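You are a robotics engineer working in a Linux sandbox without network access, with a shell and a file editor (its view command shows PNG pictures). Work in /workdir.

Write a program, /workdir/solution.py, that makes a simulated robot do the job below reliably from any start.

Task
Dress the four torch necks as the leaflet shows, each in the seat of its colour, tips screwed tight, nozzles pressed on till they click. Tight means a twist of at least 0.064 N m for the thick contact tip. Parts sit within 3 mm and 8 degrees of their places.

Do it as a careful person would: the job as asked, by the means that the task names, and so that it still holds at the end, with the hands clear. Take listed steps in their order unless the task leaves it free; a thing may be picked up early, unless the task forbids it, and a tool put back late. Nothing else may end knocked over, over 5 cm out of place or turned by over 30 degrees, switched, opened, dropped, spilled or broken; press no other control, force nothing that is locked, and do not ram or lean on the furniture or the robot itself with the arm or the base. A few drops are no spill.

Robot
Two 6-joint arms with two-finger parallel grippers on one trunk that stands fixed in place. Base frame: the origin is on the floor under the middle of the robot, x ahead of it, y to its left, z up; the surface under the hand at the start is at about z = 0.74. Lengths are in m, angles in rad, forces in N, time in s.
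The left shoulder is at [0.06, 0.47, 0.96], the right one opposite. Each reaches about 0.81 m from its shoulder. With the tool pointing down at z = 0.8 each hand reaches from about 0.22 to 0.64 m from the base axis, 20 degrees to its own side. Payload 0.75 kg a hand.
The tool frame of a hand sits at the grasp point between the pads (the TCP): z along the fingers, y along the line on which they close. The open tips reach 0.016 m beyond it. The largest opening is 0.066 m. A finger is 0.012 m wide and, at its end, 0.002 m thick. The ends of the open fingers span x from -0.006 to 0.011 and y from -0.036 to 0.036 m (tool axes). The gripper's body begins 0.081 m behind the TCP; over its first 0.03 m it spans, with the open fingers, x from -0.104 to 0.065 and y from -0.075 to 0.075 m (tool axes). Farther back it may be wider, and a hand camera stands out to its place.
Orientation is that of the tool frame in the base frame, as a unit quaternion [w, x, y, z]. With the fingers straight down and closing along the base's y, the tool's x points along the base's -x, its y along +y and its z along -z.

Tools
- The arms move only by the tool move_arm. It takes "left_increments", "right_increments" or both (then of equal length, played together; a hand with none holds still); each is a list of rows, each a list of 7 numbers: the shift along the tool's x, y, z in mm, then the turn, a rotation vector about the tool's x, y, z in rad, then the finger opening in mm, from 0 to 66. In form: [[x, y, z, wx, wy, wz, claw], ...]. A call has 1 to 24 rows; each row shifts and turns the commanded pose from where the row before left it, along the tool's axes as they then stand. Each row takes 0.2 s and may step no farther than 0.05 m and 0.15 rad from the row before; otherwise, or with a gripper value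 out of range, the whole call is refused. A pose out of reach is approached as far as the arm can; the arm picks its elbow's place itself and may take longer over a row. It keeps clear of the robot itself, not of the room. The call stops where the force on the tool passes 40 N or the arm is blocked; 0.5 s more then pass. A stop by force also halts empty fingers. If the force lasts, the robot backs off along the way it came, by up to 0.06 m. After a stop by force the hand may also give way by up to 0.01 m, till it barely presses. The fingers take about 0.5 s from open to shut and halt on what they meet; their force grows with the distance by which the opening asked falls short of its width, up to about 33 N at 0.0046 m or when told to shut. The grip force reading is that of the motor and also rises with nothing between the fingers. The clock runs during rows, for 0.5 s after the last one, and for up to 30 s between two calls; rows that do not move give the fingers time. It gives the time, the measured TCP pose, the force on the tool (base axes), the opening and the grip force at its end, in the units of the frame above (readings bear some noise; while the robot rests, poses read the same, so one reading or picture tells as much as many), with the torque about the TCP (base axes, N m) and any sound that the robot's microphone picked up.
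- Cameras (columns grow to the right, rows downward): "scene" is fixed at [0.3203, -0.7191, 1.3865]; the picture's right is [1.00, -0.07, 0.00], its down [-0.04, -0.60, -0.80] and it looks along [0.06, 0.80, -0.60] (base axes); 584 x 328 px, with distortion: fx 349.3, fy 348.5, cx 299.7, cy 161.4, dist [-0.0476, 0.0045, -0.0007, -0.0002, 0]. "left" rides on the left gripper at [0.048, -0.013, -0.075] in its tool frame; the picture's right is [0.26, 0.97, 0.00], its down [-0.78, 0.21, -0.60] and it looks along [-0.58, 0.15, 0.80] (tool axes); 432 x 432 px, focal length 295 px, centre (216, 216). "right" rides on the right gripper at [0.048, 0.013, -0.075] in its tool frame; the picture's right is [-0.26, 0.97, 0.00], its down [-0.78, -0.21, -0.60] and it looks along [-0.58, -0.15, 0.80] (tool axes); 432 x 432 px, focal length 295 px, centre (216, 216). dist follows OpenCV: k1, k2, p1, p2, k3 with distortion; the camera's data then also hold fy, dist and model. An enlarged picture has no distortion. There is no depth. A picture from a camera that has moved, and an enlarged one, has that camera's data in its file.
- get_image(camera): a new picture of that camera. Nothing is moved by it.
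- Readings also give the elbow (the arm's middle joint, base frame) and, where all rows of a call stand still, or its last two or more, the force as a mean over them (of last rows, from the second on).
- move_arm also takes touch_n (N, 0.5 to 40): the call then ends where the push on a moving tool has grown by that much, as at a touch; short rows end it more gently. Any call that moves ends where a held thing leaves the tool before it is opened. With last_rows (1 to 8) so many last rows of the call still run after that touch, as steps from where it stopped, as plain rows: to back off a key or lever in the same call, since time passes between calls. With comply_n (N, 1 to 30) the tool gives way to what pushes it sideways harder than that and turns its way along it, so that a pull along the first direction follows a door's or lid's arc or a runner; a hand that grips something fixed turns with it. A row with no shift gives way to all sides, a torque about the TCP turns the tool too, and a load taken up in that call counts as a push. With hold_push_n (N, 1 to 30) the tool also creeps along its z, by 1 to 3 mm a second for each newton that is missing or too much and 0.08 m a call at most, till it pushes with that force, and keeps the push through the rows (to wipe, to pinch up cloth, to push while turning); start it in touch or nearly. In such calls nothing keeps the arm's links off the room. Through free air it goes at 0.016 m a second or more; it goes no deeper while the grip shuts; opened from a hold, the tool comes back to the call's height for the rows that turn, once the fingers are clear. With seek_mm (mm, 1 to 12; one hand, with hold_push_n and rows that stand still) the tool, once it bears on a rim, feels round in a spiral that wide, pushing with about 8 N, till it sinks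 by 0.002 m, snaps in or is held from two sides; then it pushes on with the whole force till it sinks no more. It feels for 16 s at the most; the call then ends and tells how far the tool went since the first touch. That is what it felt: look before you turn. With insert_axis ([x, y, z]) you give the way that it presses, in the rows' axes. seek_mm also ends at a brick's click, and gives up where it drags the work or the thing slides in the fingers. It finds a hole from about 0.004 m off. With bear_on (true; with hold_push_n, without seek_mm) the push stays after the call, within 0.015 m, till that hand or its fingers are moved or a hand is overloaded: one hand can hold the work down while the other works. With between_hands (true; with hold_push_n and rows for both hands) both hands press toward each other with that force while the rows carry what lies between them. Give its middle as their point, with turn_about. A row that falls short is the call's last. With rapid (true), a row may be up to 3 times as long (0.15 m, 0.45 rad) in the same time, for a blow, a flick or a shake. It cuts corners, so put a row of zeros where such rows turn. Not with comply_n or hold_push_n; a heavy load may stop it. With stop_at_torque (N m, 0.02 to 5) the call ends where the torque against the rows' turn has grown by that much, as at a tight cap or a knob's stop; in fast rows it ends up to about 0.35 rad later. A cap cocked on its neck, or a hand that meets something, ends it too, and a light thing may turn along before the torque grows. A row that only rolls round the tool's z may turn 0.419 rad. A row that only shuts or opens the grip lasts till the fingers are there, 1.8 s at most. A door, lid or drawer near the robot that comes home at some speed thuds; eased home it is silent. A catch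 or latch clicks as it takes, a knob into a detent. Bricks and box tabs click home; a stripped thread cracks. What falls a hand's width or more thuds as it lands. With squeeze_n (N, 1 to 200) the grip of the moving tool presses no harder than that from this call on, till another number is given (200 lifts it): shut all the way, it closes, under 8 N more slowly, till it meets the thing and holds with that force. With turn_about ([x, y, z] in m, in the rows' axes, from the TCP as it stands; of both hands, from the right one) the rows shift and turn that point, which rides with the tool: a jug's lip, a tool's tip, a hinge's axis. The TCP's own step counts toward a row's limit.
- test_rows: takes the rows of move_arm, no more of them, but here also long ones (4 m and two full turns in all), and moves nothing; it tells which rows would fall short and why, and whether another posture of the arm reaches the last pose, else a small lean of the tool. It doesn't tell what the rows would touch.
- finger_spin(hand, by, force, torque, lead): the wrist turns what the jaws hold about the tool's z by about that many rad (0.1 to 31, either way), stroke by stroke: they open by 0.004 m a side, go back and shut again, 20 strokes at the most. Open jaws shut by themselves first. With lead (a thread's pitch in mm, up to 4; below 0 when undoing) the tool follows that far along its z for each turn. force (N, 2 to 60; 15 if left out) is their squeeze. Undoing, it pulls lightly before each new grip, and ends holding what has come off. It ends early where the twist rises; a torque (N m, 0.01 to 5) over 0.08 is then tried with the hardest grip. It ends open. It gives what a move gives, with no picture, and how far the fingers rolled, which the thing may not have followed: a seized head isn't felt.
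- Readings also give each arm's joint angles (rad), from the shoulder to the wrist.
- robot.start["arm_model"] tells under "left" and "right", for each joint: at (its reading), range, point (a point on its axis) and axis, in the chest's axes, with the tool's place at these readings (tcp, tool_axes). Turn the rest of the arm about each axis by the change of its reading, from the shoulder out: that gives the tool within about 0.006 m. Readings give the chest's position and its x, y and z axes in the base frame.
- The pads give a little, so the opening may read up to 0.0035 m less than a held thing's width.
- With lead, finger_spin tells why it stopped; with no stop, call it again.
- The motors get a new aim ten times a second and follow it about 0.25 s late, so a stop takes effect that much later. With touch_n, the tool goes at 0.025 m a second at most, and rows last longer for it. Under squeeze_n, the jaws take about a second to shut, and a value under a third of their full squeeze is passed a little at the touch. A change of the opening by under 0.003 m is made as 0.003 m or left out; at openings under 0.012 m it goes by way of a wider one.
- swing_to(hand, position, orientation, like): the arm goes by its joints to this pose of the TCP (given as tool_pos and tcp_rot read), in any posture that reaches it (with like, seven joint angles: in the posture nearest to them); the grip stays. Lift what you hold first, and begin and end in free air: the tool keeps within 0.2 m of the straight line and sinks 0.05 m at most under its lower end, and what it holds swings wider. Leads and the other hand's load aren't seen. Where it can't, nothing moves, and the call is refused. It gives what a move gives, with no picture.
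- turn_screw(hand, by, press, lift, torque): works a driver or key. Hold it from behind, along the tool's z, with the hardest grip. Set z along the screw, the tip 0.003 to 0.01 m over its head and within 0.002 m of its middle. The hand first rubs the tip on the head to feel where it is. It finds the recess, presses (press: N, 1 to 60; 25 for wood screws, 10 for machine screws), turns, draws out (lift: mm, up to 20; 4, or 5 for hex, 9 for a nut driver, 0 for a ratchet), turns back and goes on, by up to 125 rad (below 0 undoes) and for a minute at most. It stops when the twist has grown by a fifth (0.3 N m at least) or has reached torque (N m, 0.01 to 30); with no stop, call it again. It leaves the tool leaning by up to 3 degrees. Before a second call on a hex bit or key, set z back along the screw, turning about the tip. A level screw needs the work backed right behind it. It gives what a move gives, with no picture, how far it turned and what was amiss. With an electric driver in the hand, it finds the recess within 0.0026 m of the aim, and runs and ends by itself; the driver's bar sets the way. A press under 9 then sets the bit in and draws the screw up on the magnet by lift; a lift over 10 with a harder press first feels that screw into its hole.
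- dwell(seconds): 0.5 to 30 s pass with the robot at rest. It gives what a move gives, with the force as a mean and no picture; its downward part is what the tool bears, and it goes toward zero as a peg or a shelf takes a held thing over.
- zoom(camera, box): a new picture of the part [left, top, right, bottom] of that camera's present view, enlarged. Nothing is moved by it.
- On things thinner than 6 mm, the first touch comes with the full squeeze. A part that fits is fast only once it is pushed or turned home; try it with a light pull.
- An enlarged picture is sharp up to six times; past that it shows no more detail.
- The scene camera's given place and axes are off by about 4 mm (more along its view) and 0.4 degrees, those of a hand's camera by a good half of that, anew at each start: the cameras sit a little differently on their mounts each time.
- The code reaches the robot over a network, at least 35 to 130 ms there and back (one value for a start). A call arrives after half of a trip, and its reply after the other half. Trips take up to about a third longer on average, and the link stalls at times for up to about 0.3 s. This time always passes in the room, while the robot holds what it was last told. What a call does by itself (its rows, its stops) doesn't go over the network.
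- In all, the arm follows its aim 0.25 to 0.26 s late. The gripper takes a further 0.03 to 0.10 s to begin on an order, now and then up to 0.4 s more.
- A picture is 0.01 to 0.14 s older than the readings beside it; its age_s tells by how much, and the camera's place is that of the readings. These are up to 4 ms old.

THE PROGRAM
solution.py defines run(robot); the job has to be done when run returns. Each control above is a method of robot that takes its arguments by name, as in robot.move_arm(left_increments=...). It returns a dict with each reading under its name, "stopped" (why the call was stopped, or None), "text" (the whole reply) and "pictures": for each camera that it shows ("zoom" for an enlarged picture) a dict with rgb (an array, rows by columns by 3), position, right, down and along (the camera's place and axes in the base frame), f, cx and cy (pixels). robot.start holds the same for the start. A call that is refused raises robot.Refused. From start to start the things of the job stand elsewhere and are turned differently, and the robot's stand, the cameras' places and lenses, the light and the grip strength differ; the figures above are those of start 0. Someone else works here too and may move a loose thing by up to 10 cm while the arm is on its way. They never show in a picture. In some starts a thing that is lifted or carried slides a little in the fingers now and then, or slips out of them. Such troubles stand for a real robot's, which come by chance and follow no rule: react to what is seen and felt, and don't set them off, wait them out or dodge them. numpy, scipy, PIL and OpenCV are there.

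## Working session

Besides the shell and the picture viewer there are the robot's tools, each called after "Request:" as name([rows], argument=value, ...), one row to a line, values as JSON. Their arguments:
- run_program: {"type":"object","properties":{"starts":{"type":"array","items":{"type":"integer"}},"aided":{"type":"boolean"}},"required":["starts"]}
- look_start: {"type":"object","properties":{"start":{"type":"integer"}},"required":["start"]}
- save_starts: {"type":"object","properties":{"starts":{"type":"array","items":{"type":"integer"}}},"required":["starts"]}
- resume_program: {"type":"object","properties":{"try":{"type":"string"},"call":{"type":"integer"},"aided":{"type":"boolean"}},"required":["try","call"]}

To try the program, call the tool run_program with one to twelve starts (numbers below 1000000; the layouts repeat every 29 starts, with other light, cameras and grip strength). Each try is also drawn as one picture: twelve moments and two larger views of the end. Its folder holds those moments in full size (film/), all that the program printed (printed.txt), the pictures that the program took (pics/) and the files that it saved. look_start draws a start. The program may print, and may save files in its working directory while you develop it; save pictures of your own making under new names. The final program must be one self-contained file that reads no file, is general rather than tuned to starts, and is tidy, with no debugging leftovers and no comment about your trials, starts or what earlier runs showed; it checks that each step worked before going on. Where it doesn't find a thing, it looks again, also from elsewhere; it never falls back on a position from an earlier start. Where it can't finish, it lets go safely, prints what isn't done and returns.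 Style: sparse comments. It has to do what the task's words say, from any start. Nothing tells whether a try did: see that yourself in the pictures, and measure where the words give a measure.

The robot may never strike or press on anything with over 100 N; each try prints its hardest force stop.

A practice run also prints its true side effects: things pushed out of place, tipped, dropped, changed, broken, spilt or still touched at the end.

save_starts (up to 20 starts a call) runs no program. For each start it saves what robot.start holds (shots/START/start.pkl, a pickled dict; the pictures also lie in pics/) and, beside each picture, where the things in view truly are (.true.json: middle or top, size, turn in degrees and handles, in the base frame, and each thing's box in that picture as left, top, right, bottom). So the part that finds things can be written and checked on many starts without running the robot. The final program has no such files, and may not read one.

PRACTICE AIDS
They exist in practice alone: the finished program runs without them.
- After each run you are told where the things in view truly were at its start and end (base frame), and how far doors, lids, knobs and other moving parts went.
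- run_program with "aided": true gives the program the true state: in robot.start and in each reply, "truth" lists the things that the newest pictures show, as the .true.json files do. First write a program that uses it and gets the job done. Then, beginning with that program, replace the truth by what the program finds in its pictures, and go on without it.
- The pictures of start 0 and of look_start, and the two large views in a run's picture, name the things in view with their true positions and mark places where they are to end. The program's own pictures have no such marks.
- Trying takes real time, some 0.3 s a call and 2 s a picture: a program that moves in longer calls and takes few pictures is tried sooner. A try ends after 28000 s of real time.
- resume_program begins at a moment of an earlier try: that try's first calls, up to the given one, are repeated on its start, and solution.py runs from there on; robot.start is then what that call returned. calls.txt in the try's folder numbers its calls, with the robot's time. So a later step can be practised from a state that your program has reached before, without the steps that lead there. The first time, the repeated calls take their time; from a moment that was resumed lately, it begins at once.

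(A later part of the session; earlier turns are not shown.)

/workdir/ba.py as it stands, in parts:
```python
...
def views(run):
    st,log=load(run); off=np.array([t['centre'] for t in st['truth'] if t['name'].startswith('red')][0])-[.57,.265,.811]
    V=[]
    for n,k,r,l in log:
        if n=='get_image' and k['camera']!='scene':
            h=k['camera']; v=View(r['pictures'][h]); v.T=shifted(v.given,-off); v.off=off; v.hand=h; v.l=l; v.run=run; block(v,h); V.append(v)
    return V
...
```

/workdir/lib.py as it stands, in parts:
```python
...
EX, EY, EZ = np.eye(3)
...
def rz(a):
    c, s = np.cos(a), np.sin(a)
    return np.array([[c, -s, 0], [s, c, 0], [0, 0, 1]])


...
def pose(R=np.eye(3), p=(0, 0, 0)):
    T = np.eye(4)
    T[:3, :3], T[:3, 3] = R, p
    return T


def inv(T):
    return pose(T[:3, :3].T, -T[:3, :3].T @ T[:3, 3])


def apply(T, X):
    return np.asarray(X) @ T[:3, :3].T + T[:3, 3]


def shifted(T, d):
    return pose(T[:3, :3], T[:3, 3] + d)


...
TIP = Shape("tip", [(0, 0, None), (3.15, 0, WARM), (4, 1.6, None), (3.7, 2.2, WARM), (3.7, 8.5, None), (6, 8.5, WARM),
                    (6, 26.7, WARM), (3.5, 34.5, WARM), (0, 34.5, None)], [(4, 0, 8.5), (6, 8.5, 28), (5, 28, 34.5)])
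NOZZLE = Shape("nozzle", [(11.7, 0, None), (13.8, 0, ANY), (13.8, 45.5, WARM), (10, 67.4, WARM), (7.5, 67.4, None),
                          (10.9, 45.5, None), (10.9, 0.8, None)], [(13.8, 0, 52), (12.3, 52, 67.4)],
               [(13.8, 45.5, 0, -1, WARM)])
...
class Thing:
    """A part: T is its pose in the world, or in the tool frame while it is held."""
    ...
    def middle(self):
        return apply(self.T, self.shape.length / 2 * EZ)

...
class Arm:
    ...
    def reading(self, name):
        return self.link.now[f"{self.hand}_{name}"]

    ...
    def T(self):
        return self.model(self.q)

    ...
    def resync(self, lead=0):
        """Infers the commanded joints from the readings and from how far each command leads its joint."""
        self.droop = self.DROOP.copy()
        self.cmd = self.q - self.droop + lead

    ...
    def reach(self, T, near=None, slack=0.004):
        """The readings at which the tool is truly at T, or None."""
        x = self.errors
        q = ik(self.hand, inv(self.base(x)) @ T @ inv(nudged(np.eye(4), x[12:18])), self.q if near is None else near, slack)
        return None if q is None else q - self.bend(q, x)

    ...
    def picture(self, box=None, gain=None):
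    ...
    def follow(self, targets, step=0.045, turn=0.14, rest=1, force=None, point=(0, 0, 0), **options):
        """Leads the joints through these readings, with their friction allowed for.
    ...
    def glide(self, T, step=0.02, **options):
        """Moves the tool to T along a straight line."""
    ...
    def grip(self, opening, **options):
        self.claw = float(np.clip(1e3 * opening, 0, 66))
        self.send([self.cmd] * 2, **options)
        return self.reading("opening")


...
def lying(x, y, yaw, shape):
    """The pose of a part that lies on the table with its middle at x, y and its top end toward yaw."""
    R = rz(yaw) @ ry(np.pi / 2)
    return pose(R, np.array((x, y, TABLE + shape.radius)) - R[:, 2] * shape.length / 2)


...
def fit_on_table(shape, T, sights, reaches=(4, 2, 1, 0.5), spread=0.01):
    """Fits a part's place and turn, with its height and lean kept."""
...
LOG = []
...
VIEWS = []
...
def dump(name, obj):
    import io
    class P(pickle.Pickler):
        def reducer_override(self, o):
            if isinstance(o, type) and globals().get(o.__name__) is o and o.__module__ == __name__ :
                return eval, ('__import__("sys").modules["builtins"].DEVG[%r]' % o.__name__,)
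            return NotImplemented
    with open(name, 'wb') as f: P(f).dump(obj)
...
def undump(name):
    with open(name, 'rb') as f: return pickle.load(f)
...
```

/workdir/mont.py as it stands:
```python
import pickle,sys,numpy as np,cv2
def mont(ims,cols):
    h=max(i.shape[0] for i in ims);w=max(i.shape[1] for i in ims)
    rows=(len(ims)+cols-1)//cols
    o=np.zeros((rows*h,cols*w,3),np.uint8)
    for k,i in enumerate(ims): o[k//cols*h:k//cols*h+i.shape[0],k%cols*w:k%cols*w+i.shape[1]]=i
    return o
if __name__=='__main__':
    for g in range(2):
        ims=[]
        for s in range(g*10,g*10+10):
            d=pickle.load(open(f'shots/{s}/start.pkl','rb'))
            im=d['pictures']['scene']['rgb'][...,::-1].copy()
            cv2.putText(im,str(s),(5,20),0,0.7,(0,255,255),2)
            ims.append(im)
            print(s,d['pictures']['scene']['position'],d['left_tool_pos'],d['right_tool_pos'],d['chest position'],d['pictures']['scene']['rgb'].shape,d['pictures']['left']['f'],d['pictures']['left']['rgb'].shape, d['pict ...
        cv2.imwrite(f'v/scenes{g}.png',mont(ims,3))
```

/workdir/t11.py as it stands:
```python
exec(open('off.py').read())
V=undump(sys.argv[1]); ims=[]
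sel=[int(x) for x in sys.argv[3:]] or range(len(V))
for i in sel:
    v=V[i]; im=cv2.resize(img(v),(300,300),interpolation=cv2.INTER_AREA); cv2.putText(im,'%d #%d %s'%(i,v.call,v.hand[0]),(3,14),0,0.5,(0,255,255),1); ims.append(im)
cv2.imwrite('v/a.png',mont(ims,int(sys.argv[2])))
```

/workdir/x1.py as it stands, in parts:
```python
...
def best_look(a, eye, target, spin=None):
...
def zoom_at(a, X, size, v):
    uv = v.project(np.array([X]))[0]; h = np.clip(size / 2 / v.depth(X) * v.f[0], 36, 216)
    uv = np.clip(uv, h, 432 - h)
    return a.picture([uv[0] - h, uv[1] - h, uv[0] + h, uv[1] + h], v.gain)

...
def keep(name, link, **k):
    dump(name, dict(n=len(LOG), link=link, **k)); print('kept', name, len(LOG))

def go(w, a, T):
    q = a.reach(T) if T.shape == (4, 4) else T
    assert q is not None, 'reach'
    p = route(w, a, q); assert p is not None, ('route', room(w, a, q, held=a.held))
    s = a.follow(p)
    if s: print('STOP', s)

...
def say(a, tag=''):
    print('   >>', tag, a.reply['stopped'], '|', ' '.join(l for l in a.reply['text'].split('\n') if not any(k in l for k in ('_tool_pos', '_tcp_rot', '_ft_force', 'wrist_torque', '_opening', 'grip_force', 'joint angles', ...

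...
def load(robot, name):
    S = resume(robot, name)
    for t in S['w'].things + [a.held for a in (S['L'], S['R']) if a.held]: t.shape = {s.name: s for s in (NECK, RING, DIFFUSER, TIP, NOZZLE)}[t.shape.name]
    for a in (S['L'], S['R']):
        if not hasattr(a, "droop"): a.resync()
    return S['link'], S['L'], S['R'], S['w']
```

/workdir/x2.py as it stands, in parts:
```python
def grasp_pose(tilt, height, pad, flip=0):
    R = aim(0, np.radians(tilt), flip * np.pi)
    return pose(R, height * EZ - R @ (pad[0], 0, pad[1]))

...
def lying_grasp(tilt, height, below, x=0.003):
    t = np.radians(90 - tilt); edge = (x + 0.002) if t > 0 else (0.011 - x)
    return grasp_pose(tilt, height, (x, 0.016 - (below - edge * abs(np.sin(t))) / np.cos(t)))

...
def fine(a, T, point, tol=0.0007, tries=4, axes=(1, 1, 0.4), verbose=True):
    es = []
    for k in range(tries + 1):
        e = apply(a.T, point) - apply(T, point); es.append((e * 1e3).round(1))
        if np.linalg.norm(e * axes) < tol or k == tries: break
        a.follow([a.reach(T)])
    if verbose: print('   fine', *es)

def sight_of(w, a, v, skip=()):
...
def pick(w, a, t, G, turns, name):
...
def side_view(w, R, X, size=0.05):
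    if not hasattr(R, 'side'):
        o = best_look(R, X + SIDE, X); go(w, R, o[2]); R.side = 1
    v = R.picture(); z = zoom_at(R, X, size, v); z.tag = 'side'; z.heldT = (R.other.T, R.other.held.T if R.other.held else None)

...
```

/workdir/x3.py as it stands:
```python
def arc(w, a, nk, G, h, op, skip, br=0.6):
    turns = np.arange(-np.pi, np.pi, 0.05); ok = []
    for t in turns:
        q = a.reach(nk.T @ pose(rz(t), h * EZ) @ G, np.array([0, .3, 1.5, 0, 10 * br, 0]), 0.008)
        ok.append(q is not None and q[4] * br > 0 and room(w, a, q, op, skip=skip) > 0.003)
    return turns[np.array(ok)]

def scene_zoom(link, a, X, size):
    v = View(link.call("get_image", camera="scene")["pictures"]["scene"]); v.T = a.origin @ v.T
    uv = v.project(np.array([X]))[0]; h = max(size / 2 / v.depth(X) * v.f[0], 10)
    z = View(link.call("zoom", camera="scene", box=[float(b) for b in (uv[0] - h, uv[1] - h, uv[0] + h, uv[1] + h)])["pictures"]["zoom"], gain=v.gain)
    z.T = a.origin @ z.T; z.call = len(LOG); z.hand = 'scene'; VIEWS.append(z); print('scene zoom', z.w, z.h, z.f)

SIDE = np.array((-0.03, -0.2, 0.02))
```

Request:
resume_program(try="021_start0", call=259)

```text
start 0: the program ran to its end; ended at 357 s after 18 calls; force stops 0; side effects: tn tip1 is still touched; picture: runs/022_start0/film.png
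truly, at the start (base frame, m): white torch neck middle [0.5, 0.265, 0.811], turned -70.0 degrees; insulator ring middle [0.629, 0.141, 0.745], turned 88.0 degrees; gas diffuser middle [0.594, -0.113, 0.749], turned -132.0 degrees; blue torch neck middle [0.36, 0.265, 0.811], turned -125.0 degrees; insulator ring middle [0.316, -0.09, 0.745], turned -31.0 degrees; gas diffuser middle [0.351, 0.038, 0.749], turned -39.0 degrees; red torch neck middle [0.57, 0.265, 0.811], turned -30.0 degrees; insulator ring middle [0.355, -0.016, 0.745], turned -119.0 degrees; gas diffuser middle [0.455, 0.087, 0.749], turned -87.0 degrees; green torch neck middle [0.43, 0.265, 0.811], turned -90.0 degrees; insulator ring middle [0.408, 0.147, 0.745], turned -70.0 degrees; gas diffuser middle [0.643, -0.193, 0.749], turned 53.0 degrees; thick contact tip middle [0.647, -0.102, 0.746], turned -142.0 degrees; wide gas nozzle middle [0.537, -0.258, 0.754], turned -117.0 degrees; thick contact tip middle [0.291, -0.023, 0.746], turned -13.0 degrees; wide gas nozzle middle [0.338, -0.29, 0.754], turned 27.0 degrees
truly, at the end (base frame, m): white torch neck middle [0.5, 0.265, 0.811], turned -70.0 degrees; gas diffuser middle [0.594, -0.113, 0.749], turned -132.0 degrees; blue torch neck middle [0.527, 0.056, 0.819], turned -90.0 degrees; insulator ring middle [0.316, -0.09, 0.745], turned -31.0 degrees; gas diffuser middle [0.351, 0.038, 0.749], turned -39.0 degrees; red torch neck middle [0.57, 0.265, 0.811], turned -30.0 degrees; insulator ring middle [0.355, -0.016, 0.745], turned -119.0 degrees; gas diffuser middle [0.53, 0.057, 0.874], turned -81.0 degrees; green torch neck middle [0.43, 0.265, 0.811], turned -90.0 degrees; insulator ring middle [0.528, 0.057, 0.842], turned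 -25.0 degrees; gas diffuser middle [0.643, -0.193, 0.749], turned 53.0 degrees; thick contact tip middle [0.647, -0.102, 0.746], turned -142.0 degrees; wide gas nozzle middle [0.537, -0.258, 0.754], turned -117.0 degrees; thick contact tip middle [0.53, 0.057, 0.9], turned -174.0 degrees; wide gas nozzle middle [0.338, -0.29, 0.754], turned 27.0 degrees; wide gas nozzle middle [0.427, -0.247, 0.754], turned -103.0 degrees
[[-0.2264 -0.011  -0.974   0.0208]
 [-0.      0.9999 -0.0113  0.0004]
 [ 0.974  -0.0026 -0.2264  0.0189]
 [ 0.      0.      0.      1.    ]] 0.2
[[-0.2163 -0.1966  0.9563 -0.0133]
 [-0.0583  0.9804  0.1883  0.0327]
 [-0.9746 -0.0151 -0.2236  0.9131]
 [ 0.      0.      0.      1.    ]]
start t 351 #259 [  0.2  -0.5 136.8] tilt [-0.2  0.2] F [-1.8, 4.2, 1.6] [0.04, 0.02, 0.04] 0.0106 32.9 [-0.33  0.23 -0.54 -0.47  0.09  0.09]
   >>  None | 
down 0.135 t 352 #260 [  0.6  -1.3 136.5] tilt [-0.   0.3] F [-3.3, 6.6, 1.2] [-0.04, -0.02, -0.07] 0.0106 32.7 [-0.33  0.25 -0.11 -0.3   0.14 -0.22]
   >>  None | 
down 0.134 t 353 #263 [  0.3  -0.6 135.3] tilt [-0.1 -0. ] F [0.0, -0.6, 2.0] [-0.02, 0.05, 0.08] 0.0106 32.5 [-0.34  0.43  0.15 -0.39 -0.   -0.05]
   >>  None | 
down 0.133 t 354 #266 [  0.2  -0.6 135.1] tilt [-0.  0.] F [-2.3, 5.7, 1.0] [-0.05, -0.01, -0.09] 0.0106 32.6 [-0.32  0.42 -0.34 -0.33 -0.13 -0.24]
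   >>  None | 
down 0.132 t 355 #269 [  0.3   0.  134.2] tilt [-0.   0.2] F [-0.6, 2.6, 1.4] [-0.03, 0.04, -0.07] 0.0106 33.0 [-0.36  0.51  0.31 -0.03 -0.13 -0.4 ]
   >>  None | 
down 0.131 t 356 #272 [  1.    1.9 132. ] tilt [ 0. -0.] F [-0.9, 2.8, 3.2] [0.07, 0.03, 0.02] 0.0103 33.5 [-0.47  0.31  0.45  0.1   0.15 -0.43]
   >>  None | 
down 0.13 t 357 #275 [  1.    0.2 131.9] tilt [-0.3 -0. ] F [0.8, -2.1, 2.6] [0.15, 0.06, 0.07] 0.0099 33.2 [-0.45  0.32  0.32 -0.48  0.26 -0.29]
```

```bash
cd /workdir; python t11.py runs/022_start0/views.pkl 6 1 3 5 7 9 11
```

```text
(no output)
```

View /workdir/v/a.png

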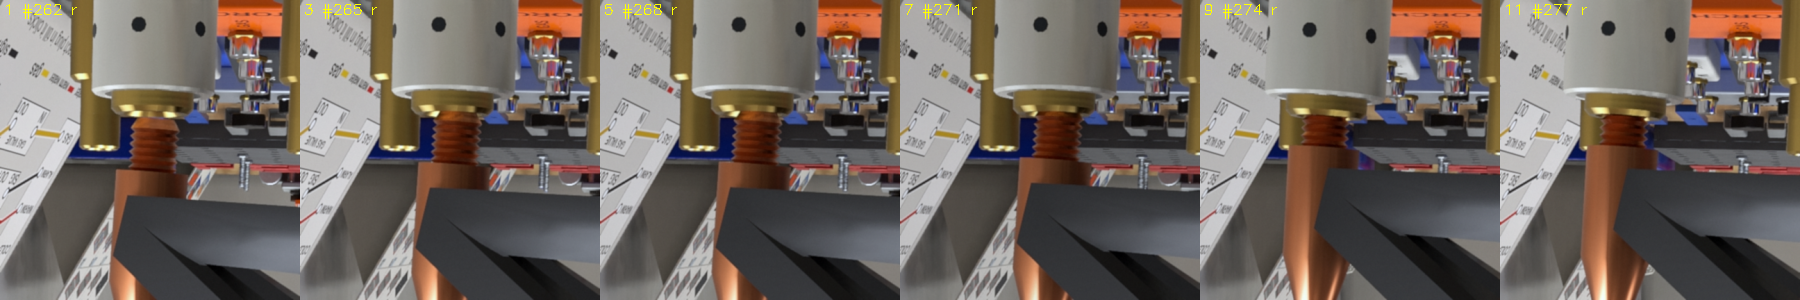

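```bash
cd /workdir; cat > e16.py <<'EOF'
def truth(link, a, tag=''):
    v = a.picture(); tr = LOG[-1][2].get('truth') or []
    print('     T', tag, [(t['name'][:9], np.round(np.array(t['centre']) * 1e3, 1).tolist(), t['yaw']) for t in tr if abs(t['centre'][0] - .525) < .02 and abs(t['centre'][1] - .056) < .02])
    return v
def run(robot):
    link, L, R, w = load(robot, '/workdir/runs/021_start0/s4.pkl'); R.other = L; LOG[:] = [None] * 277; L.resync(); R.resync()
    nk = [t for t in w.things if t.colour == 'blue'][0]
    t = L.held; L.held = None
    stack = [t for t in w.things if np.linalg.norm(t.middle[:2] - nk.middle[:2]) < 0.01]
    try:
        truth(link, L, 'held'); L.grip(0.026); truth(link, L, 'open'); side_view(w, R, apply(nk.T, 0.14 * EZ))
        go(w, R, R.park)
        G = grasp_pose(80, 0.019, (0.003, 0.005)); ts = arc(w, L, nk, G, 0.127, 0.026, stack, -0.6); print('arc', np.degrees(ts[[0, -1]]).round(), len(ts))
        a0, a1 = ts.max() - 0.1, ts.min() + 0.1; h = 0.131; point = inv(G)[:3, 3] + 0.019 * G[2, :3]
        at = lambda h, az: nk.T @ pose(rz(az), h * EZ) @ G
        def where(tag):
            W = inv(nk.T) @ L.T @ inv(G); print(tag, 't %.0f #%d' % (link.now['clock'], len(LOG)), (W[:3, 3] * 1e3).round(1), 'az %.0f' % np.degrees(np.arctan2(W[1, 0], W[0, 0])), 'F', L.reading('ft_force'), L.reading('wrist_torque'), L.reading('opening'), L.reply['stopped'], [l for l in L.reply['text'].split('\n') if 'sound' in l or 'hear' in l]); return W[2, 3]
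        def sweep(a, b, **k):
            q = L.q; qs = []
            for x in np.linspace(a, b, int(abs(a - b) / 0.12) + 2)[1:]: q = L.reach(at(h, x), q); qs.append(q)
            return L.follow(qs, **k)
        L.glide(at(h, a0))
        for k in range(9):
            fine(L, at(h, a0), point, 0.001, 2)
            L.grip(0, squeeze_n=12); where('gripped')
            sweep(a0, a1, force=-2 * EZ, point=point); where('turned')
            L.grip(0.026); v = truth(link, L, 'open %d' % k)
            sweep(a1, a0); v = L.picture(); zoom_at(L, apply(nk.T, 0.145 * EZ), 0.06, v)
            h = max(h - 0.0007, 0.1255)
        keep('s7.pkl', link, L=L, R=R, w=w)
    finally:
        dump('views.pkl', VIEWS)
EOF
./mk x1.py x2.py x3.py e16.py
```

```text
(no output)
```

Request:
resume_program(try="022_start0", call=277, aided=true)

```text
start 0: the program ran to its end; ended at 488 s after 81 calls; force stops 0; side effects: none; picture: runs/023_start0/film.png
truly, at the start (base frame, m): white torch neck middle [0.5, 0.265, 0.811], turned -70.0 degrees; insulator ring middle [0.629, 0.141, 0.745], turned 88.0 degrees; gas diffuser middle [0.594, -0.113, 0.749], turned -132.0 degrees; blue torch neck middle [0.36, 0.265, 0.811], turned -125.0 degrees; insulator ring middle [0.316, -0.09, 0.745], turned -31.0 degrees; gas diffuser middle [0.351, 0.038, 0.749], turned -39.0 degrees; red torch neck middle [0.57, 0.265, 0.811], turned -30.0 degrees; insulator ring middle [0.355, -0.016, 0.745], turned -119.0 degrees; gas diffuser middle [0.455, 0.087, 0.749], turned -87.0 degrees; green torch neck middle [0.43, 0.265, 0.811], turned -90.0 degrees; insulator ring middle [0.408, 0.147, 0.745], turned -70.0 degrees; gas diffuser middle [0.643, -0.193, 0.749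], turned 53.0 degrees; thick contact tip middle [0.647, -0.102, 0.746], turned -142.0 degrees; wide gas nozzle middle [0.537, -0.258, 0.754], turned -117.0 degrees; thick contact tip middle [0.291, -0.023, 0.746], turned -13.0 degrees; wide gas nozzle middle [0.338, -0.29, 0.754], turned 27.0 degrees
truly, at the end (base frame, m): white torch neck middle [0.5, 0.265, 0.811], turned -70.0 degrees; insulator ring middle [0.629, 0.141, 0.745], turned 88.0 degrees; gas diffuser middle [0.594, -0.113, 0.749], turned -132.0 degrees; blue torch neck middle [0.525, 0.056, 0.819], turned -91.0 degrees; insulator ring middle [0.316, -0.09, 0.745], turned -31.0 degrees; red torch neck middle [0.57, 0.265, 0.811], turned -30.0 degrees; gas diffuser middle [0.525, 0.056, 0.873], turned -91.0 degrees; green torch neck middle [0.43, 0.265, 0.811], turned -90.0 degrees; insulator ring middle [0.525, 0.056, 0.842], turned -26.0 degrees; gas diffuser middle [0.643, -0.193, 0.749], turned 53.0 degrees; thick contact tip middle [0.647, -0.102, 0.746], turned -142.0 degrees; wide gas nozzle middle [0.537, -0.258, 0.754], turned -117.0 degrees; thick contact tip middle [0.525, 0.056, 0.896], turned 143.0 degrees; wide gas nozzle middle [0.338, -0.29, 0.754], turned 27.0 degrees; wide gas nozzle middle [0.427, -0.247, 0.754], turned -103.0 degrees; thick contact tip middle [0.342, -0.154, 0.746], turned 17.0 degrees
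 [  1.   -0.1 132.3] az 24 F [0.7, -1.1, 0.5] [0.01, -0.03, -0.1] 0.0106 None []
turned t 417 #315 [ -0.9  -1.4 131.1] az -106 F [-8.7, 3.9, 3.4] [0.01, 0.06, 0.12] 0.0106 None []
     T open 3 [('blue torc', [525.0, 56.0, 819.0], -91.0), ('gas diffu', [525.0, 56.0, 873.0], -89.0), ('insulator', [525.0, 56.0, 842.0], -39.0), ('thick con', [525.0, 56.0, 898.0], 57.0)]
   fine [0.6 0.  2.6] [-1.   2.7 -5.2] [ 0.  -0.3  0.4]
gripped t 427 #323 [  0.7  -2.2 134.5] az 23 F [4.7, -6.5, -0.8] [0.13, 0.01, 0.08] 0.011 None []
turned t 431 #324 [ -0.8  -2.8 132.9] az -106 F [-8.3, 4.0, 3.2] [-0.09, -0.02, 0.09] 0.011 None []
     T open 4 [('blue torc', [525.0, 56.0, 819.0], -90.0), ('gas diffu', [525.0, 56.0, 874.0], -87.0), ('insulator', [525.0, 56.0, 842.0], -40.0), ('thick con', [525.0, 57.0, 898.0], -70.0)]
   fine [ 0.3 -0.9  3.6] [-0.6  0.1 -1.2]
gripped t 440 #331 [ -1.   -0.3 124.7] az 23 F [1.7, -3.0, 1.6] [-0.05, 0.04, 0.05] 0.0106 None []
turned t 444 #332 [ -1.2   0.  123.8] az -106 F [-9.7, 3.1, 1.7] [-0.04, -0.09, 0.1] 0.011 None []
     T open 5 [('blue torc', [525.0, 56.0, 819.0], -91.0), ('gas diffu', [525.0, 56.0, 873.0], -81.0), ('insulator', [525.0, 56.0, 842.0], -25.0), ('thick con', [525.0, 56.0, 897.0], 161.0)]
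   fine [0.2 0.4 1.3]
gripped t 452 #338 [ -0.    0.3 128. ] az 24 F [-4.2, 6.5, 3.0] [-0.1, -0.01, 0.04] 0.0106 None []
turned t 457 #339 [ -1.8  -2.  126.6] az -106 F [-9.1, 4.5, 3.1] [0.02, 0.03, 0.08] 0.0106 None []
     T open 6 [('blue torc', [525.0, 56.0, 819.0], -90.0), ('gas diffu', [525.0, 56.0, 873.0], -91.0), ('insulator', [525.0, 56.0, 842.0], -25.0), ('thick con', [525.0, 56.0, 897.0], 34.0)]
   fine [0.4 0.3 0.5]
gripped t 465 #345 [ -0.2  -0.3 124.8] az 24 F [-4.2, 9.2, 1.4] [-0.03, -0.07, -0.09] 0.011 None []
turned t 469 #346 [ -1.3  -2.  123.9] az -106 F [-10.5, 3.5, 2.5] [-0.06, 0.01, 0.08] 0.011 None []
     T open 7 [('blue torc', [525.0, 56.0, 819.0], -91.0), ('gas diffu', [525.0, 56.0, 873.0], -92.0), ('insulator', [525.0, 56.0, 842.0], -26.0), ('thick con', [525.0, 56.0, 896.0], -93.0)]
   fine [-0.4 -0.1  1.4]
gripped t 477 #352 [ -1.   -0.1 125.3] az 23 F [-3.4, 5.8, 1.1] [-0.05, 0.05, -0.07] 0.011 None []
turned t 482 #353 [ -1.3  -1.8 124. ] az -106 F [-9.6, 3.5, 3.0] [-0.07, -0.05, 0.07] 0.011 None []
     T open 8 [('blue torc', [525.0, 56.0, 819.0], -91.0), ('gas diffu', [525.0, 56.0, 873.0], -91.0), ('insulator', [525.0, 56.0, 842.0], -26.0), ('thick con', [525.0, 56.0, 896.0], 143.0)]
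kept s7.pkl 358
```

```bash
cd /workdir; head -22 runs/023_start0/printed.txt | cut -c1-260; python - <<'EOF'
exec(open('off.py').read())
V=undump('runs/023_start0/views.pkl'); print([(i,v.call) for i,v in enumerate(V) if v.f[0]>400])
EOF
python t11.py runs/023_start0/views.pkl 6 3 6 12 18 24 30
```

```text
     T held [('blue torc', [527.0, 56.0, 819.0], -90.0), ('gas diffu', [530.0, 57.0, 874.0], -81.0), ('insulator', [528.0, 57.0, 842.0], -25.0), ('thick con', [530.0, 57.0, 900.0], -174.0)]
     T open [('blue torc', [525.0, 56.0, 819.0], -90.0), ('gas diffu', [525.0, 56.0, 873.0], -91.0), ('insulator', [525.0, 56.0, 842.0], -29.0), ('thick con', [525.0, 56.0, 900.0], -173.0)]
arc [-111.   29.] 50
   fine [-3.  -2.4 -9.6] [-0.7 -0.2 -2.7] [-0.8 -0.5 -0.1]
gripped t 369 #287 [ -0.4  -0.3 131.9] az 23 F [3.8, -7.6, -0.4] [0.04, -0.01, -0.08] 0.011 None []
turned t 373 #288 [ -0.8  -1.1 130.5] az -105 F [-8.9, 2.6, 1.7] [-0.08, 0.0, 0.11] 0.011 None []
     T open 0 [('blue torc', [525.0, 56.0, 819.0], -91.0), ('gas diffu', [525.0, 56.0, 873.0], -92.0), ('insulator', [525.0, 56.0, 842.0], -30.0), ('thick con', [525.0, 56.0, 899.0], 60.0)]
   fine [1.2 0.8 4.4] [1.1 0.6 1. ] [-1.6  0.5 -4.3]
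gripped t 384 #296 [ -1.4   0.  126.6] az 23 F [3.9, -6.1, 0.5] [-0.02, -0.03, 0.06] 0.011 None []
turned t 388 #297 [ -1.2  -0.8 125.7] az -106 F [-9.5, 3.7, 0.6] [0.02, -0.02, 0.07] 0.011 None []
     T open 1 [('blue torc', [525.0, 56.0, 819.0], -90.0), ('gas diffu', [525.0, 56.0, 873.0], -88.0), ('insulator', [525.0, 56.0, 842.0], -30.0), ('thick con', [525.0, 56.0, 899.0], -44.0)]
   fine [ 1.  -0.5  2.6] [-0.7  2.2 -4.2] [-0.7  0.  -1.5]
gripped t 398 #305 [  0.2  -1.3 132.9] az 23 F [-0.9, 1.1, 2.2] [-0.05, 0.07, 0.04] 0.011 None []
turned t 402 #306 [ -1.2  -2.9 131.8] az -106 F [-9.5, 3.7, 2.5] [0.0, -0.01, 0.03] 0.011 None []
     T open 2 [('blue torc', [525.0, 56.0, 819.0], -89.0), ('gas diffu', [525.0, 57.0, 874.0], -87.0), ('insulator', [525.0, 56.0, 842.0], -37.0), ('thick con', [525.0, 56.0, 899.0], -173.0)]
   fine [ 0.2 -2.   3.6] [-1.3 -0.7 -2.9] [ 0.2  0.1 -0. ]
gripped t 412 #314 [  1.   -0.1 132.3] az 24 F [0.7, -1.1, 0.5] [0.01, -0.03, -0.1] 0.0106 None []
turned t 417 #315 [ -0.9  -1.4 131.1] az -106 F [-8.7, 3.9, 3.4] [0.01, 0.06, 0.12] 0.0106 None []
     T open 3 [('blue torc', [525.0, 56.0, 819.0], -91.0), ('gas diffu', [525.0, 56.0, 873.0], -89.0), ('insulator', [525.0, 56.0, 842.0], -39.0), ('thick con', [525.0, 56.0, 898.0], 57.0)]
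   fine [0.6 0.  2.6] [-1.   2.7 -5.2] [ 0.  -0.3  0.4]
gripped t 427 #323 [  0.7  -2.2 134.5] az 23 F [4.7, -6.5, -0.8] [0.13, 0.01, 0.08] 0.011 None []
turned t 431 #324 [ -0.8  -2.8 132.9] az -106 F [-8.3, 4.0, 3.2] [-0.09, -0.02, 0.09] 0.011 None []
[(3, 282), (6, 293), (9, 302), (12, 311), (15, 320), (18, 329), (21, 337), (24, 344), (27, 351), (30, 358)]
```

View /workdir/v/a.png

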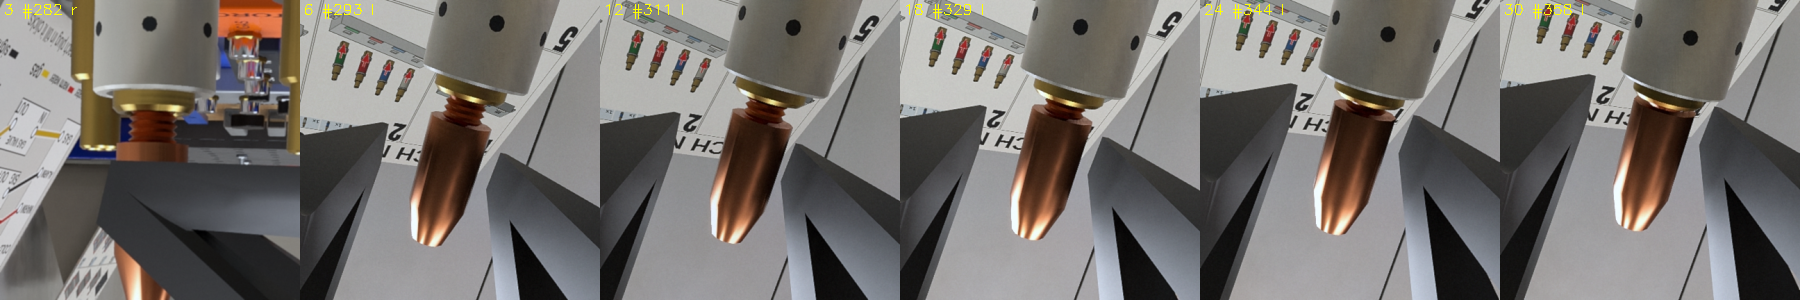

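```bash
cd /workdir; ls runs/*/*.pkl | tr '\n' ' '; ls *.py | tr '\n' ' '; python - <<'EOF'
s=open('e16.py').read()
s=s.replace("load(robot, '/workdir/runs/021_start0/s4.pkl'); R.other = L; LOG[:] = [None] * 277; L.resync(); R.resync()","load(robot, '/workdir/runs/023_start0/s7.pkl')")
s=s.replace("truth(link, L, 'held'); L.grip(0.026); truth(link, L, 'open'); side_view(w, R, apply(nk.T, 0.14 * EZ))","pass").replace("go(w, R, R.park)","pass").replace("h = 0.131;","h = 0.1255;").replace("L.glide(at(h, a0))\n","pass\n")
s=s.replace("for k in range(9):","for k, sq in enumerate((6, 6, 6, 6, 6, 12, 20, 200, 200)):").replace("squeeze_n=12","squeeze_n=sq").replace("s7.pkl', link","s8.pkl', link").replace("fine(L, at(h, a0), point, 0.001, 2)","fine(L, at(h, a0), point, 0.0015, 3, verbose=False)").replace("; where('gripped')","")
s=s.replace("where('turned')","where('turned %d' % sq); print([l for l in L.reply['text'].split('\\n') if 'mean' in l or 'torque' in l], L.reading('grip_force'))")
open('e17.py','w').write(s)
EOF
./mk x1.py x2.py x3.py e17.py
```

```text
runs/005_start0/log.pkl runs/006_start0/id.pkl runs/006_start3/id.pkl runs/007_start0/log.pkl runs/007_start2/log.pkl runs/007_start9/log.pkl runs/008_start0/id.pkl runs/008_start0/log.pkl runs/008_start2/id.pkl runs/008_start2/log.pkl runs/009_start0/shots.pkl runs/009_start0/state.pkl runs/009_start0/views.pkl runs/010_start0/s0.pkl runs/010_start0/s1.pkl runs/010_start0/views.pkl runs/011_start0/id.pkl runs/011_start2/id.pkl runs/012_start0/views.pkl runs/013_start0/id.pkl runs/013_start5/id.pkl runs/015_start0/id.pkl runs/016_start0/views.pkl runs/017_start0/s2.pkl runs/017_start0/views.pkl runs/018_start0/views.pkl runs/019_start0/s3.pkl runs/019_start0/s4.pkl runs/019_start0/s5.pkl runs/019_start0/s6.pkl runs/019_start0/views.pkl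 runs/020_start0/s3.pkl runs/020_start0/s4.pkl runs/020_start0/s5.pkl runs/020_start0/s6.pkl runs/020_start0/views.pkl runs/021_start0/s4.pkl runs/021_start0/s5.pkl runs/021_start0/views.pkl runs/022_start0/views.pkl runs/023_start0/s7.pkl runs/023_start0/views.pkl ba.py ba2.py cal.py cal2.py e1.py e10.py e11.py e12.py e13.py e14.py e15.py e16.py e2.py e3.py e4.py e5.py e6.py e7.py e8.py e9.py fing.py lg.py lib.py m.py mont.py off.py plot.py rect.py solution.py t1.py t10.py t11.py t12.py t13.py t14.py t15.py t2.py t3.py t4.py t5.py t6.py t7.py t8.py t9.py x1.py x2.py x3.py 
```

Request:
resume_program(try="023_start0", call=358, aided=true)

```text
start 0: the program ran to its end; ended at 598 s after 63 calls; force stops 0; side effects: none; picture: runs/024_start0/film.png
truly, at the start (base frame, m): white torch neck middle [0.5, 0.265, 0.811], turned -70.0 degrees; insulator ring middle [0.629, 0.141, 0.745], turned 88.0 degrees; gas diffuser middle [0.594, -0.113, 0.749], turned -132.0 degrees; blue torch neck middle [0.36, 0.265, 0.811], turned -125.0 degrees; insulator ring middle [0.316, -0.09, 0.745], turned -31.0 degrees; gas diffuser middle [0.351, 0.038, 0.749], turned -39.0 degrees; red torch neck middle [0.57, 0.265, 0.811], turned -30.0 degrees; insulator ring middle [0.355, -0.016, 0.745], turned -119.0 degrees; gas diffuser middle [0.455, 0.087, 0.749], turned -87.0 degrees; green torch neck middle [0.43, 0.265, 0.811], turned -90.0 degrees; insulator ring middle [0.408, 0.147, 0.745], turned -70.0 degrees; gas diffuser middle [0.643, -0.193, 0.749], turned 53.0 degrees; thick contact tip middle [0.647, -0.102, 0.746], turned -142.0 degrees; wide gas nozzle middle [0.537, -0.258, 0.754], turned -117.0 degrees; thick contact tip middle [0.291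, -0.023, 0.746], turned -13.0 degrees; wide gas nozzle middle [0.338, -0.29, 0.754], turned 27.0 degrees
truly, at the end (base frame, m): white torch neck middle [0.5, 0.265, 0.811], turned -70.0 degrees; insulator ring middle [0.629, 0.141, 0.745], turned 88.0 degrees; gas diffuser middle [0.594, -0.113, 0.749], turned -132.0 degrees; blue torch neck middle [0.525, 0.056, 0.819], turned -90.0 degrees; insulator ring middle [0.316, -0.09, 0.745], turned -31.0 degrees; red torch neck middle [0.57, 0.265, 0.811], turned -30.0 degrees; gas diffuser middle [0.525, 0.056, 0.873], turned -52.0 degrees; green torch neck middle [0.43, 0.265, 0.811], turned -90.0 degrees; insulator ring middle [0.525, 0.056, 0.842], turned -28.0 degrees; gas diffuser middle [0.643, -0.193, 0.749], turned 53.0 degrees; thick contact tip middle [0.647, -0.102, 0.746], turned -142.0 degrees; wide gas nozzle middle [0.537, -0.258, 0.754], turned -117.0 degrees; thick contact tip middle [0.525, 0.056, 0.895], turned -173.0 degrees; wide gas nozzle middle [0.338, -0.29, 0.754], turned 27.0 degrees; wide gas nozzle middle [0.427, -0.247, 0.754], turned -103.0 degrees; thick contact tip middle [0.342, -0.154, 0.746], turned 17.0 degrees
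rc', [525.0, 56.0, 819.0], -92.0), ('gas diffu', [525.0, 56.0, 873.0], -92.0), ('insulator', [525.0, 56.0, 842.0], -27.0), ('thick con', [525.0, 56.0, 895.0], -157.0)]
turned 6 t 532 #381 [ -2.   -3.4 123.9] az -106 F [-8.1, 2.6, 2.2] [-0.09, -0.03, 0.14] 0.0084 None []
['left_wrist_torque: [-0.09, -0.03, 0.14]', 'right_wrist_torque: [0.03, 0.01, 0.01]'] 5.0
     T open 3 [('blue torc', [525.0, 56.0, 819.0], -90.0), ('gas diffu', [525.0, 56.0, 873.0], -90.0), ('insulator', [525.0, 56.0, 842.0], -25.0), ('thick con', [525.0, 56.0, 895.0], -155.0)]
turned 6 t 544 #388 [ -3.4  -4.9 124.3] az -106 F [-7.9, 1.7, 2.3] [-0.05, -0.09, 0.12] 0.0076 None []
['left_wrist_torque: [-0.05, -0.09, 0.12]', 'right_wrist_torque: [0.02, 0.02, 0.0]'] 11.5
     T open 4 [('blue torc', [525.0, 56.0, 819.0], -90.0), ('gas diffu', [525.0, 56.0, 873.0], -88.0), ('insulator', [525.0, 56.0, 842.0], -25.0), ('thick con', [525.0, 56.0, 895.0], -164.0)]
turned 12 t 557 #395 [ -3.8  -5.3 124.4] az -106 F [-9.8, 2.6, 1.9] [-0.11, -0.05, 0.13] 0.0072 None []
['left_wrist_torque: [-0.11, -0.05, 0.13]', 'right_wrist_torque: [0.02, 0.0, -0.02]'] 23.5
     T open 5 [('blue torc', [525.0, 56.0, 819.0], -90.0), ('gas diffu', [525.0, 56.0, 873.0], -88.0), ('insulator', [525.0, 56.0, 842.0], -25.0), ('thick con', [525.0, 56.0, 895.0], -164.0)]
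turned 20 t 569 #402 [ -3.7  -5.5 125.5] az -106 F [-9.3, 1.7, 2.7] [-0.09, -0.07, 0.16] 0.0072 None []
['left_wrist_torque: [-0.09, -0.07, 0.16]', 'right_wrist_torque: [-0.01, 0.0, -0.02]'] 24.2
     T open 6 [('blue torc', [525.0, 55.0, 819.0], -90.0), ('gas diffu', [525.0, 54.0, 874.0], -90.0), ('insulator', [525.0, 55.0, 842.0], -27.0), ('thick con', [525.0, 54.0, 895.0], -173.0)]
turned 200 t 581 #409 [ -2.9  -5.  124.7] az -106 F [-8.4, 2.5, 3.6] [0.0, -0.08, 0.2] 0.0076 None []
['left_wrist_torque: [0.0, -0.08, 0.2]', 'right_wrist_torque: [0.0, -0.02, -0.01]'] 32.9
     T open 7 [('blue torc', [525.0, 56.0, 819.0], -90.0), ('gas diffu', [525.0, 56.0, 873.0], -54.0), ('insulator', [525.0, 56.0, 842.0], -28.0), ('thick con', [525.0, 56.0, 895.0], -173.0)]
turned 200 t 592 #416 [ -3.4  -4.4 124.2] az -106 F [-8.7, 1.6, 2.5] [-0.09, 0.01, 0.23] 0.0076 None []
['left_wrist_torque: [-0.09, 0.01, 0.23]', 'right_wrist_torque: [0.03, -0.01, -0.02]'] 32.7
     T open 8 [('blue torc', [525.0, 56.0, 819.0], -90.0), ('gas diffu', [525.0, 56.0, 873.0], -52.0), ('insulator', [525.0, 56.0, 842.0], -28.0), ('thick con', [525.0, 56.0, 895.0], -173.0)]
kept s8.pkl 421
```

```bash
cd /workdir; grep -v "^\['" runs/024_start0/printed.txt | sed "s/.*('thick con'/  tip/" | head -8 | cut -c1-200; ls runs/024_start0/; cat runs/024_start0/*.json 2>/dev/null | head -c 1500; python t11.py runs/024_start0/views.pkl 6 12 15 21 24 26
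```

```text
arc [-111.   29.] 50
turned 6 t 494 #360 [ -2.   -2.8 124.2] az -106 F [-8.5, 3.3, 2.0] [-0.09, -0.08, 0.13] 0.0087 None []
  tip, [525.0, 56.0, 896.0], 32.0)]
turned 6 t 507 #367 [ -0.9  -1.9 123.5] az -106 F [-7.7, 2.6, 1.5] [-0.07, -0.05, 0.09] 0.0114 None []
  tip, [525.0, 56.0, 895.0], -88.0)]
turned 6 t 519 #374 [ -2.7  -3.7 123.9] az -106 F [-9.2, 2.2, 2.4] [-0.01, -0.05, 0.12] 0.0091 None []
  tip, [525.0, 56.0, 895.0], -157.0)]
turned 6 t 532 #381 [ -2.   -3.4 123.9] az -106 F [-8.1, 2.6, 2.2] [-0.09, -0.03, 0.14] 0.0084 None []
calls.txt
film
film.png
pics
printed.txt
s8.pkl
solution.py
views.pkl
```

View /workdir/v/a.png

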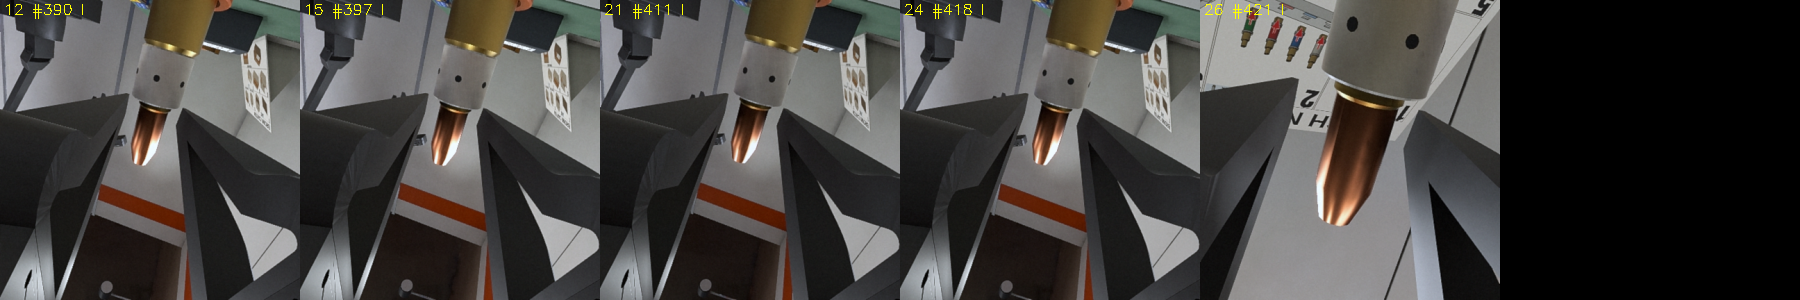

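```bash
cd /workdir; cat > e18.py <<'EOF'
SIDE = np.array((-0.03, 0.2, 0.05))
def run(robot):
    link, L, R, w = load(robot, '/workdir/runs/024_start0/s8.pkl'); L.other = R
    nk = [t for t in w.things if t.colour == 'blue'][0]
    near = lambda sh, p: min([t for t in w.things if t.shape is sh], key=lambda t: np.linalg.norm(t.middle[:2] - p))
    w.things.append(Thing(TIP, shifted(nk.T, 0.1255 * EZ)))
    stack = [t for t in w.things if np.linalg.norm(t.middle[:2] - nk.middle[:2]) < 0.01]
    try:
        L.glide(shifted(L.T, -0.06 * L.T[:3, 2] + 0.02 * EZ)); L.grip(0.066, squeeze_n=200); go(w, L, L.park)
        t = near(NOZZLE, (-0.187, -0.31)); print(t.middle)
        a = R; o = best_look(a, t.middle + (-0.03, 0.0, 0.17), t.middle); go(w, a, o[2]); v = a.picture(); z = zoom_at(a, t.middle, 0.09, v)
        fits = []
        for flip in (0, np.pi):
            yaw = np.arctan2(t.T[1, 2], t.T[0, 2]) + flip
            fits.append(fit_on_table(NOZZLE, lying(*t.middle[:2], yaw, NOZZLE), [sight_of(w, a, z, [t])])); print(fits[-1][1:], fits[-1][0][:3, 2:].T)
        t.T = max(fits, key=lambda f: f[1])[0]
        G = lying_grasp(80, 0.028, 0.011)
        ts = [x for x in np.arange(0, 6.28, np.pi / 2) if (t.T @ pose(rz(x)) @ G)[2, 2] < -0.5]
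        v = pick(w, a, t, G, ts, 'nozzle'); zoom_at(a, apply(a.T @ t.T, 0.02 * EZ), 0.08, v)
        keep('s9.pkl', link, L=L, R=R, w=w)
        G = inv(t.T); ts = arc(w, a, nk, G, 0.095, 0.042, stack, -0.6); ts2 = arc(w, a, nk, G, 0.175, 0.042, stack, -0.6); print('arc', np.degrees(ts[[0, -1]]).round(), np.degrees(ts2[[0, -1]]).round())
        az = np.median(ts[np.isin(ts, ts2)])
        at = lambda h, az: nk.T @ pose(rz(az), h * EZ) @ inv(t.T)
        def where(tag):
            W = inv(nk.T) @ a.T @ t.T; print(tag, 't %.0f #%d' % (link.now['clock'], len(LOG)), (W[:3, 3] * 1e3).round(1), 'tilt', np.degrees(W[:2, 2]).round(1), 'F', a.reading('ft_force'), a.reading('opening')); say(a); return W[2, 3]
        go(w, a, a.reach(at(0.185, az), np.array([0, .3, 1.5, 0, -6, 0]))); print(np.degrees(a.q).round()); a.glide(at(0.165, az)); where('over')
        v = a.picture(); z = zoom_at(a, apply(nk.T, 0.165 * EZ), 0.08, v); side_view(w, L, apply(nk.T, 0.18 * EZ), 0.12)
        a.glide(at(0.14, az)); fine(a, at(0.14, az), t.T[:3, 3], 0.001); where('hover'); a.picture(); side_view(w, L, apply(nk.T, 0.17 * EZ), 0.12)
        keep('s10.pkl', link, L=L, R=R, w=w, az=az)
        for h, f in ((0.12, 0), (0.105, 0), (0.095, 0), (0.095, 4), (0.095, 8), (0.095, 12), (0.095, 16), (0.095, 20), (0.095, 25)):
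            a.glide(at(h, az), force=-f * EZ, point=t.T[:3, 3]); where('down %g %g' % (h, f))
            if f in (0, 25): a.picture(); side_view(w, L, apply(nk.T, 0.13 * EZ), 0.12)
        a.glide(at(0.095, az), force=0 * EZ); a.grip(0.045); a.glide(shifted(a.T, -0.05 * a.T[:3, 2])); v = a.picture(); side_view(w, L, apply(nk.T, 0.125 * EZ), 0.1)
        keep('s11.pkl', link, L=L, R=R, w=w, az=az)
    finally:
        dump('views.pkl', VIEWS)
EOF
./mk x1.py x2.py x3.py e18.py
```

```text
(no output)
```

Request:
resume_program(try="024_start0", call=421)

```text
start 0: the program ran to its end; ended at 649 s after 55 calls; force stops 0; side effects: none; picture: runs/025_start0/film.png
truly, at the start (base frame, m): white torch neck middle [0.5, 0.265, 0.811], turned -70.0 degrees; insulator ring middle [0.629, 0.141, 0.745], turned 88.0 degrees; gas diffuser middle [0.594, -0.113, 0.749], turned -132.0 degrees; blue torch neck middle [0.36, 0.265, 0.811], turned -125.0 degrees; insulator ring middle [0.316, -0.09, 0.745], turned -31.0 degrees; gas diffuser middle [0.351, 0.038, 0.749], turned -39.0 degrees; red torch neck middle [0.57, 0.265, 0.811], turned -30.0 degrees; insulator ring middle [0.355, -0.016, 0.745], turned -119.0 degrees; gas diffuser middle [0.455, 0.087, 0.749], turned -87.0 degrees; green torch neck middle [0.43, 0.265, 0.811], turned -90.0 degrees; insulator ring middle [0.408, 0.147, 0.745], turned -70.0 degrees; gas diffuser middle [0.643, -0.193, 0.749], turned 53.0 degrees; thick contact tip middle [0.647, -0.102, 0.746], turned -142.0 degrees; wide gas nozzle middle [0.537, -0.258, 0.754], turned -117.0 degrees; thick contact tip middle [0.291, -0.023, 0.746], turned -13.0 degrees; wide gas nozzle middle [0.338, -0.29, 0.754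], turned 27.0 degrees
truly, at the end (base frame, m): white torch neck middle [0.5, 0.265, 0.811], turned -70.0 degrees; insulator ring middle [0.629, 0.141, 0.745], turned 88.0 degrees; gas diffuser middle [0.594, -0.113, 0.749], turned -132.0 degrees; blue torch neck middle [0.525, 0.056, 0.819], turned -90.0 degrees; insulator ring middle [0.316, -0.09, 0.745], turned -31.0 degrees; gas diffuser middle [0.351, 0.038, 0.749], turned -39.0 degrees; red torch neck middle [0.57, 0.265, 0.811], turned -30.0 degrees; insulator ring middle [0.355, -0.016, 0.745], turned -119.0 degrees; green torch neck middle [0.43, 0.265, 0.811], turned -90.0 degrees; insulator ring middle [0.525, 0.056, 0.842], turned -28.0 degrees; gas diffuser middle [0.643, -0.193, 0.749], turned 53.0 degrees; thick contact tip middle [0.647, -0.102, 0.746], turned -142.0 degrees; wide gas nozzle middle [0.537, -0.258, 0.754], turned -117.0 degrees; thick contact tip middle [0.525, 0.056, 0.895], turned -173.0 degrees; wide gas nozzle middle [0.525, 0.056, 0.88], turned -134.0 degrees; wide gas nozzle middle [0.427, -0.247, 0.754], turned -103.0 degrees
[-0.187  -0.31    0.7538]
(np.float64(0.19433198380566802), np.int64(247)) [[ 0.9056  0.4242  0.    ]
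 [-0.217  -0.3245  0.7538]]
(np.float64(0.6923076923076923), np.int64(247)) [[-0.8926 -0.4509  0.    ]
 [-0.1574 -0.2956  0.7538]]
nozzle seen 0.39 244 [ 0.1  1.7  0.  -0.   0.  34.2]
   fine [-0.2  0.5 -0.3]
 r #433 t 619.4 [-185.4 -308.7  758.7] err [-0.12  0.54 -0.25 -0.17  0.25 -0.38] F [-3.9, -1.1, 2.4] op 0.0422 0.1
gripped r #434 t 620.5 [-184.3 -308.8  758.8] err [ 0.92  0.42 -0.11 -0.21 -0.05  0.15] F [-2.4, -2.3, 0.8] op 0.027 33.1
   >>  None | 
   held 0.6 247 [-2.3 -0.3 -0.6 -1.4 33.2  9. ] op 0.027
kept s9.pkl 437
arc [ 3. 95.] [-2. 98.]
[ 47.  41.  81.  -2. -23.  -0.]
over t 630 #440 [ -0.2   0.1 164.5] tilt [0.3 0. ] F [0.4, 1.6, 1.7] 0.027
   >>  None | 
   fine [-0.4 -0.2 -1.8]
hover t 635 #446 [ -0.4  -0.2 138.2] tilt [-0.1  0.4] F [-5.1, -5.3, 1.6] 0.027
   >>  None | 
kept s10.pkl 449
down 0.12 0 t 637 #450 [ -0.1   0.4 119.7] tilt [0.  0.1] F [-5.1, -4.7, 2.2] 0.027
   >>  None | 
down 0.105 0 t 638 #454 [  1.4   2.  110.4] tilt [-0.2 -0.5] F [-5.9, -5.9, 4.1] 0.027
   >>  None | 
down 0.095 0 t 639 #458 [  1.4   2.4 104.9] tilt [-0.9 -0.9] F [-3.4, -3.7, 5.6] 0.027
   >>  None | 
down 0.095 4 t 640 #462 [  1.7   2.  103.5] tilt [-0.5 -1. ] F [-2.8, -2.0, 10.4] 0.027
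   >>  None | 
down 0.095 8 t 641 #463 [  1.3   2.1 102.4] tilt [-0.6 -0.7] F [-1.6, -1.1, 12.7] 0.027
   >>  None | 
down 0.095 12 t 642 #464 [ 0.9  1.3 97.6] tilt [-0.2 -0.4] F [0.3, 0.6, 15.1] 0.027
   >>  None | heard: snap
down 0.095 16 t 643 #465 [ 0.9  1.3 97.5] tilt [-0.2 -0.4] F [1.3, 1.8, 18.3] 0.027
   >>  None | 
down 0.095 20 t 644 #466 [ 0.7  1.4 97.3] tilt [-0.3 -0.2] F [2.3, 3.3, 22.2] 0.0266
   >>  None | 
down 0.095 25 t 645 #467 [ 0.2  0.6 92.4] tilt [0.4 0.1] F [3.7, 5.0, 23.9] 0.0262
   >>  None | 
kept s11.pkl 476
```

```bash
cd /workdir; python t11.py runs/025_start0/views.pkl 6 1 3 4 6 8 9 11 20 21 23 24 26
```

```text
(no output)
```

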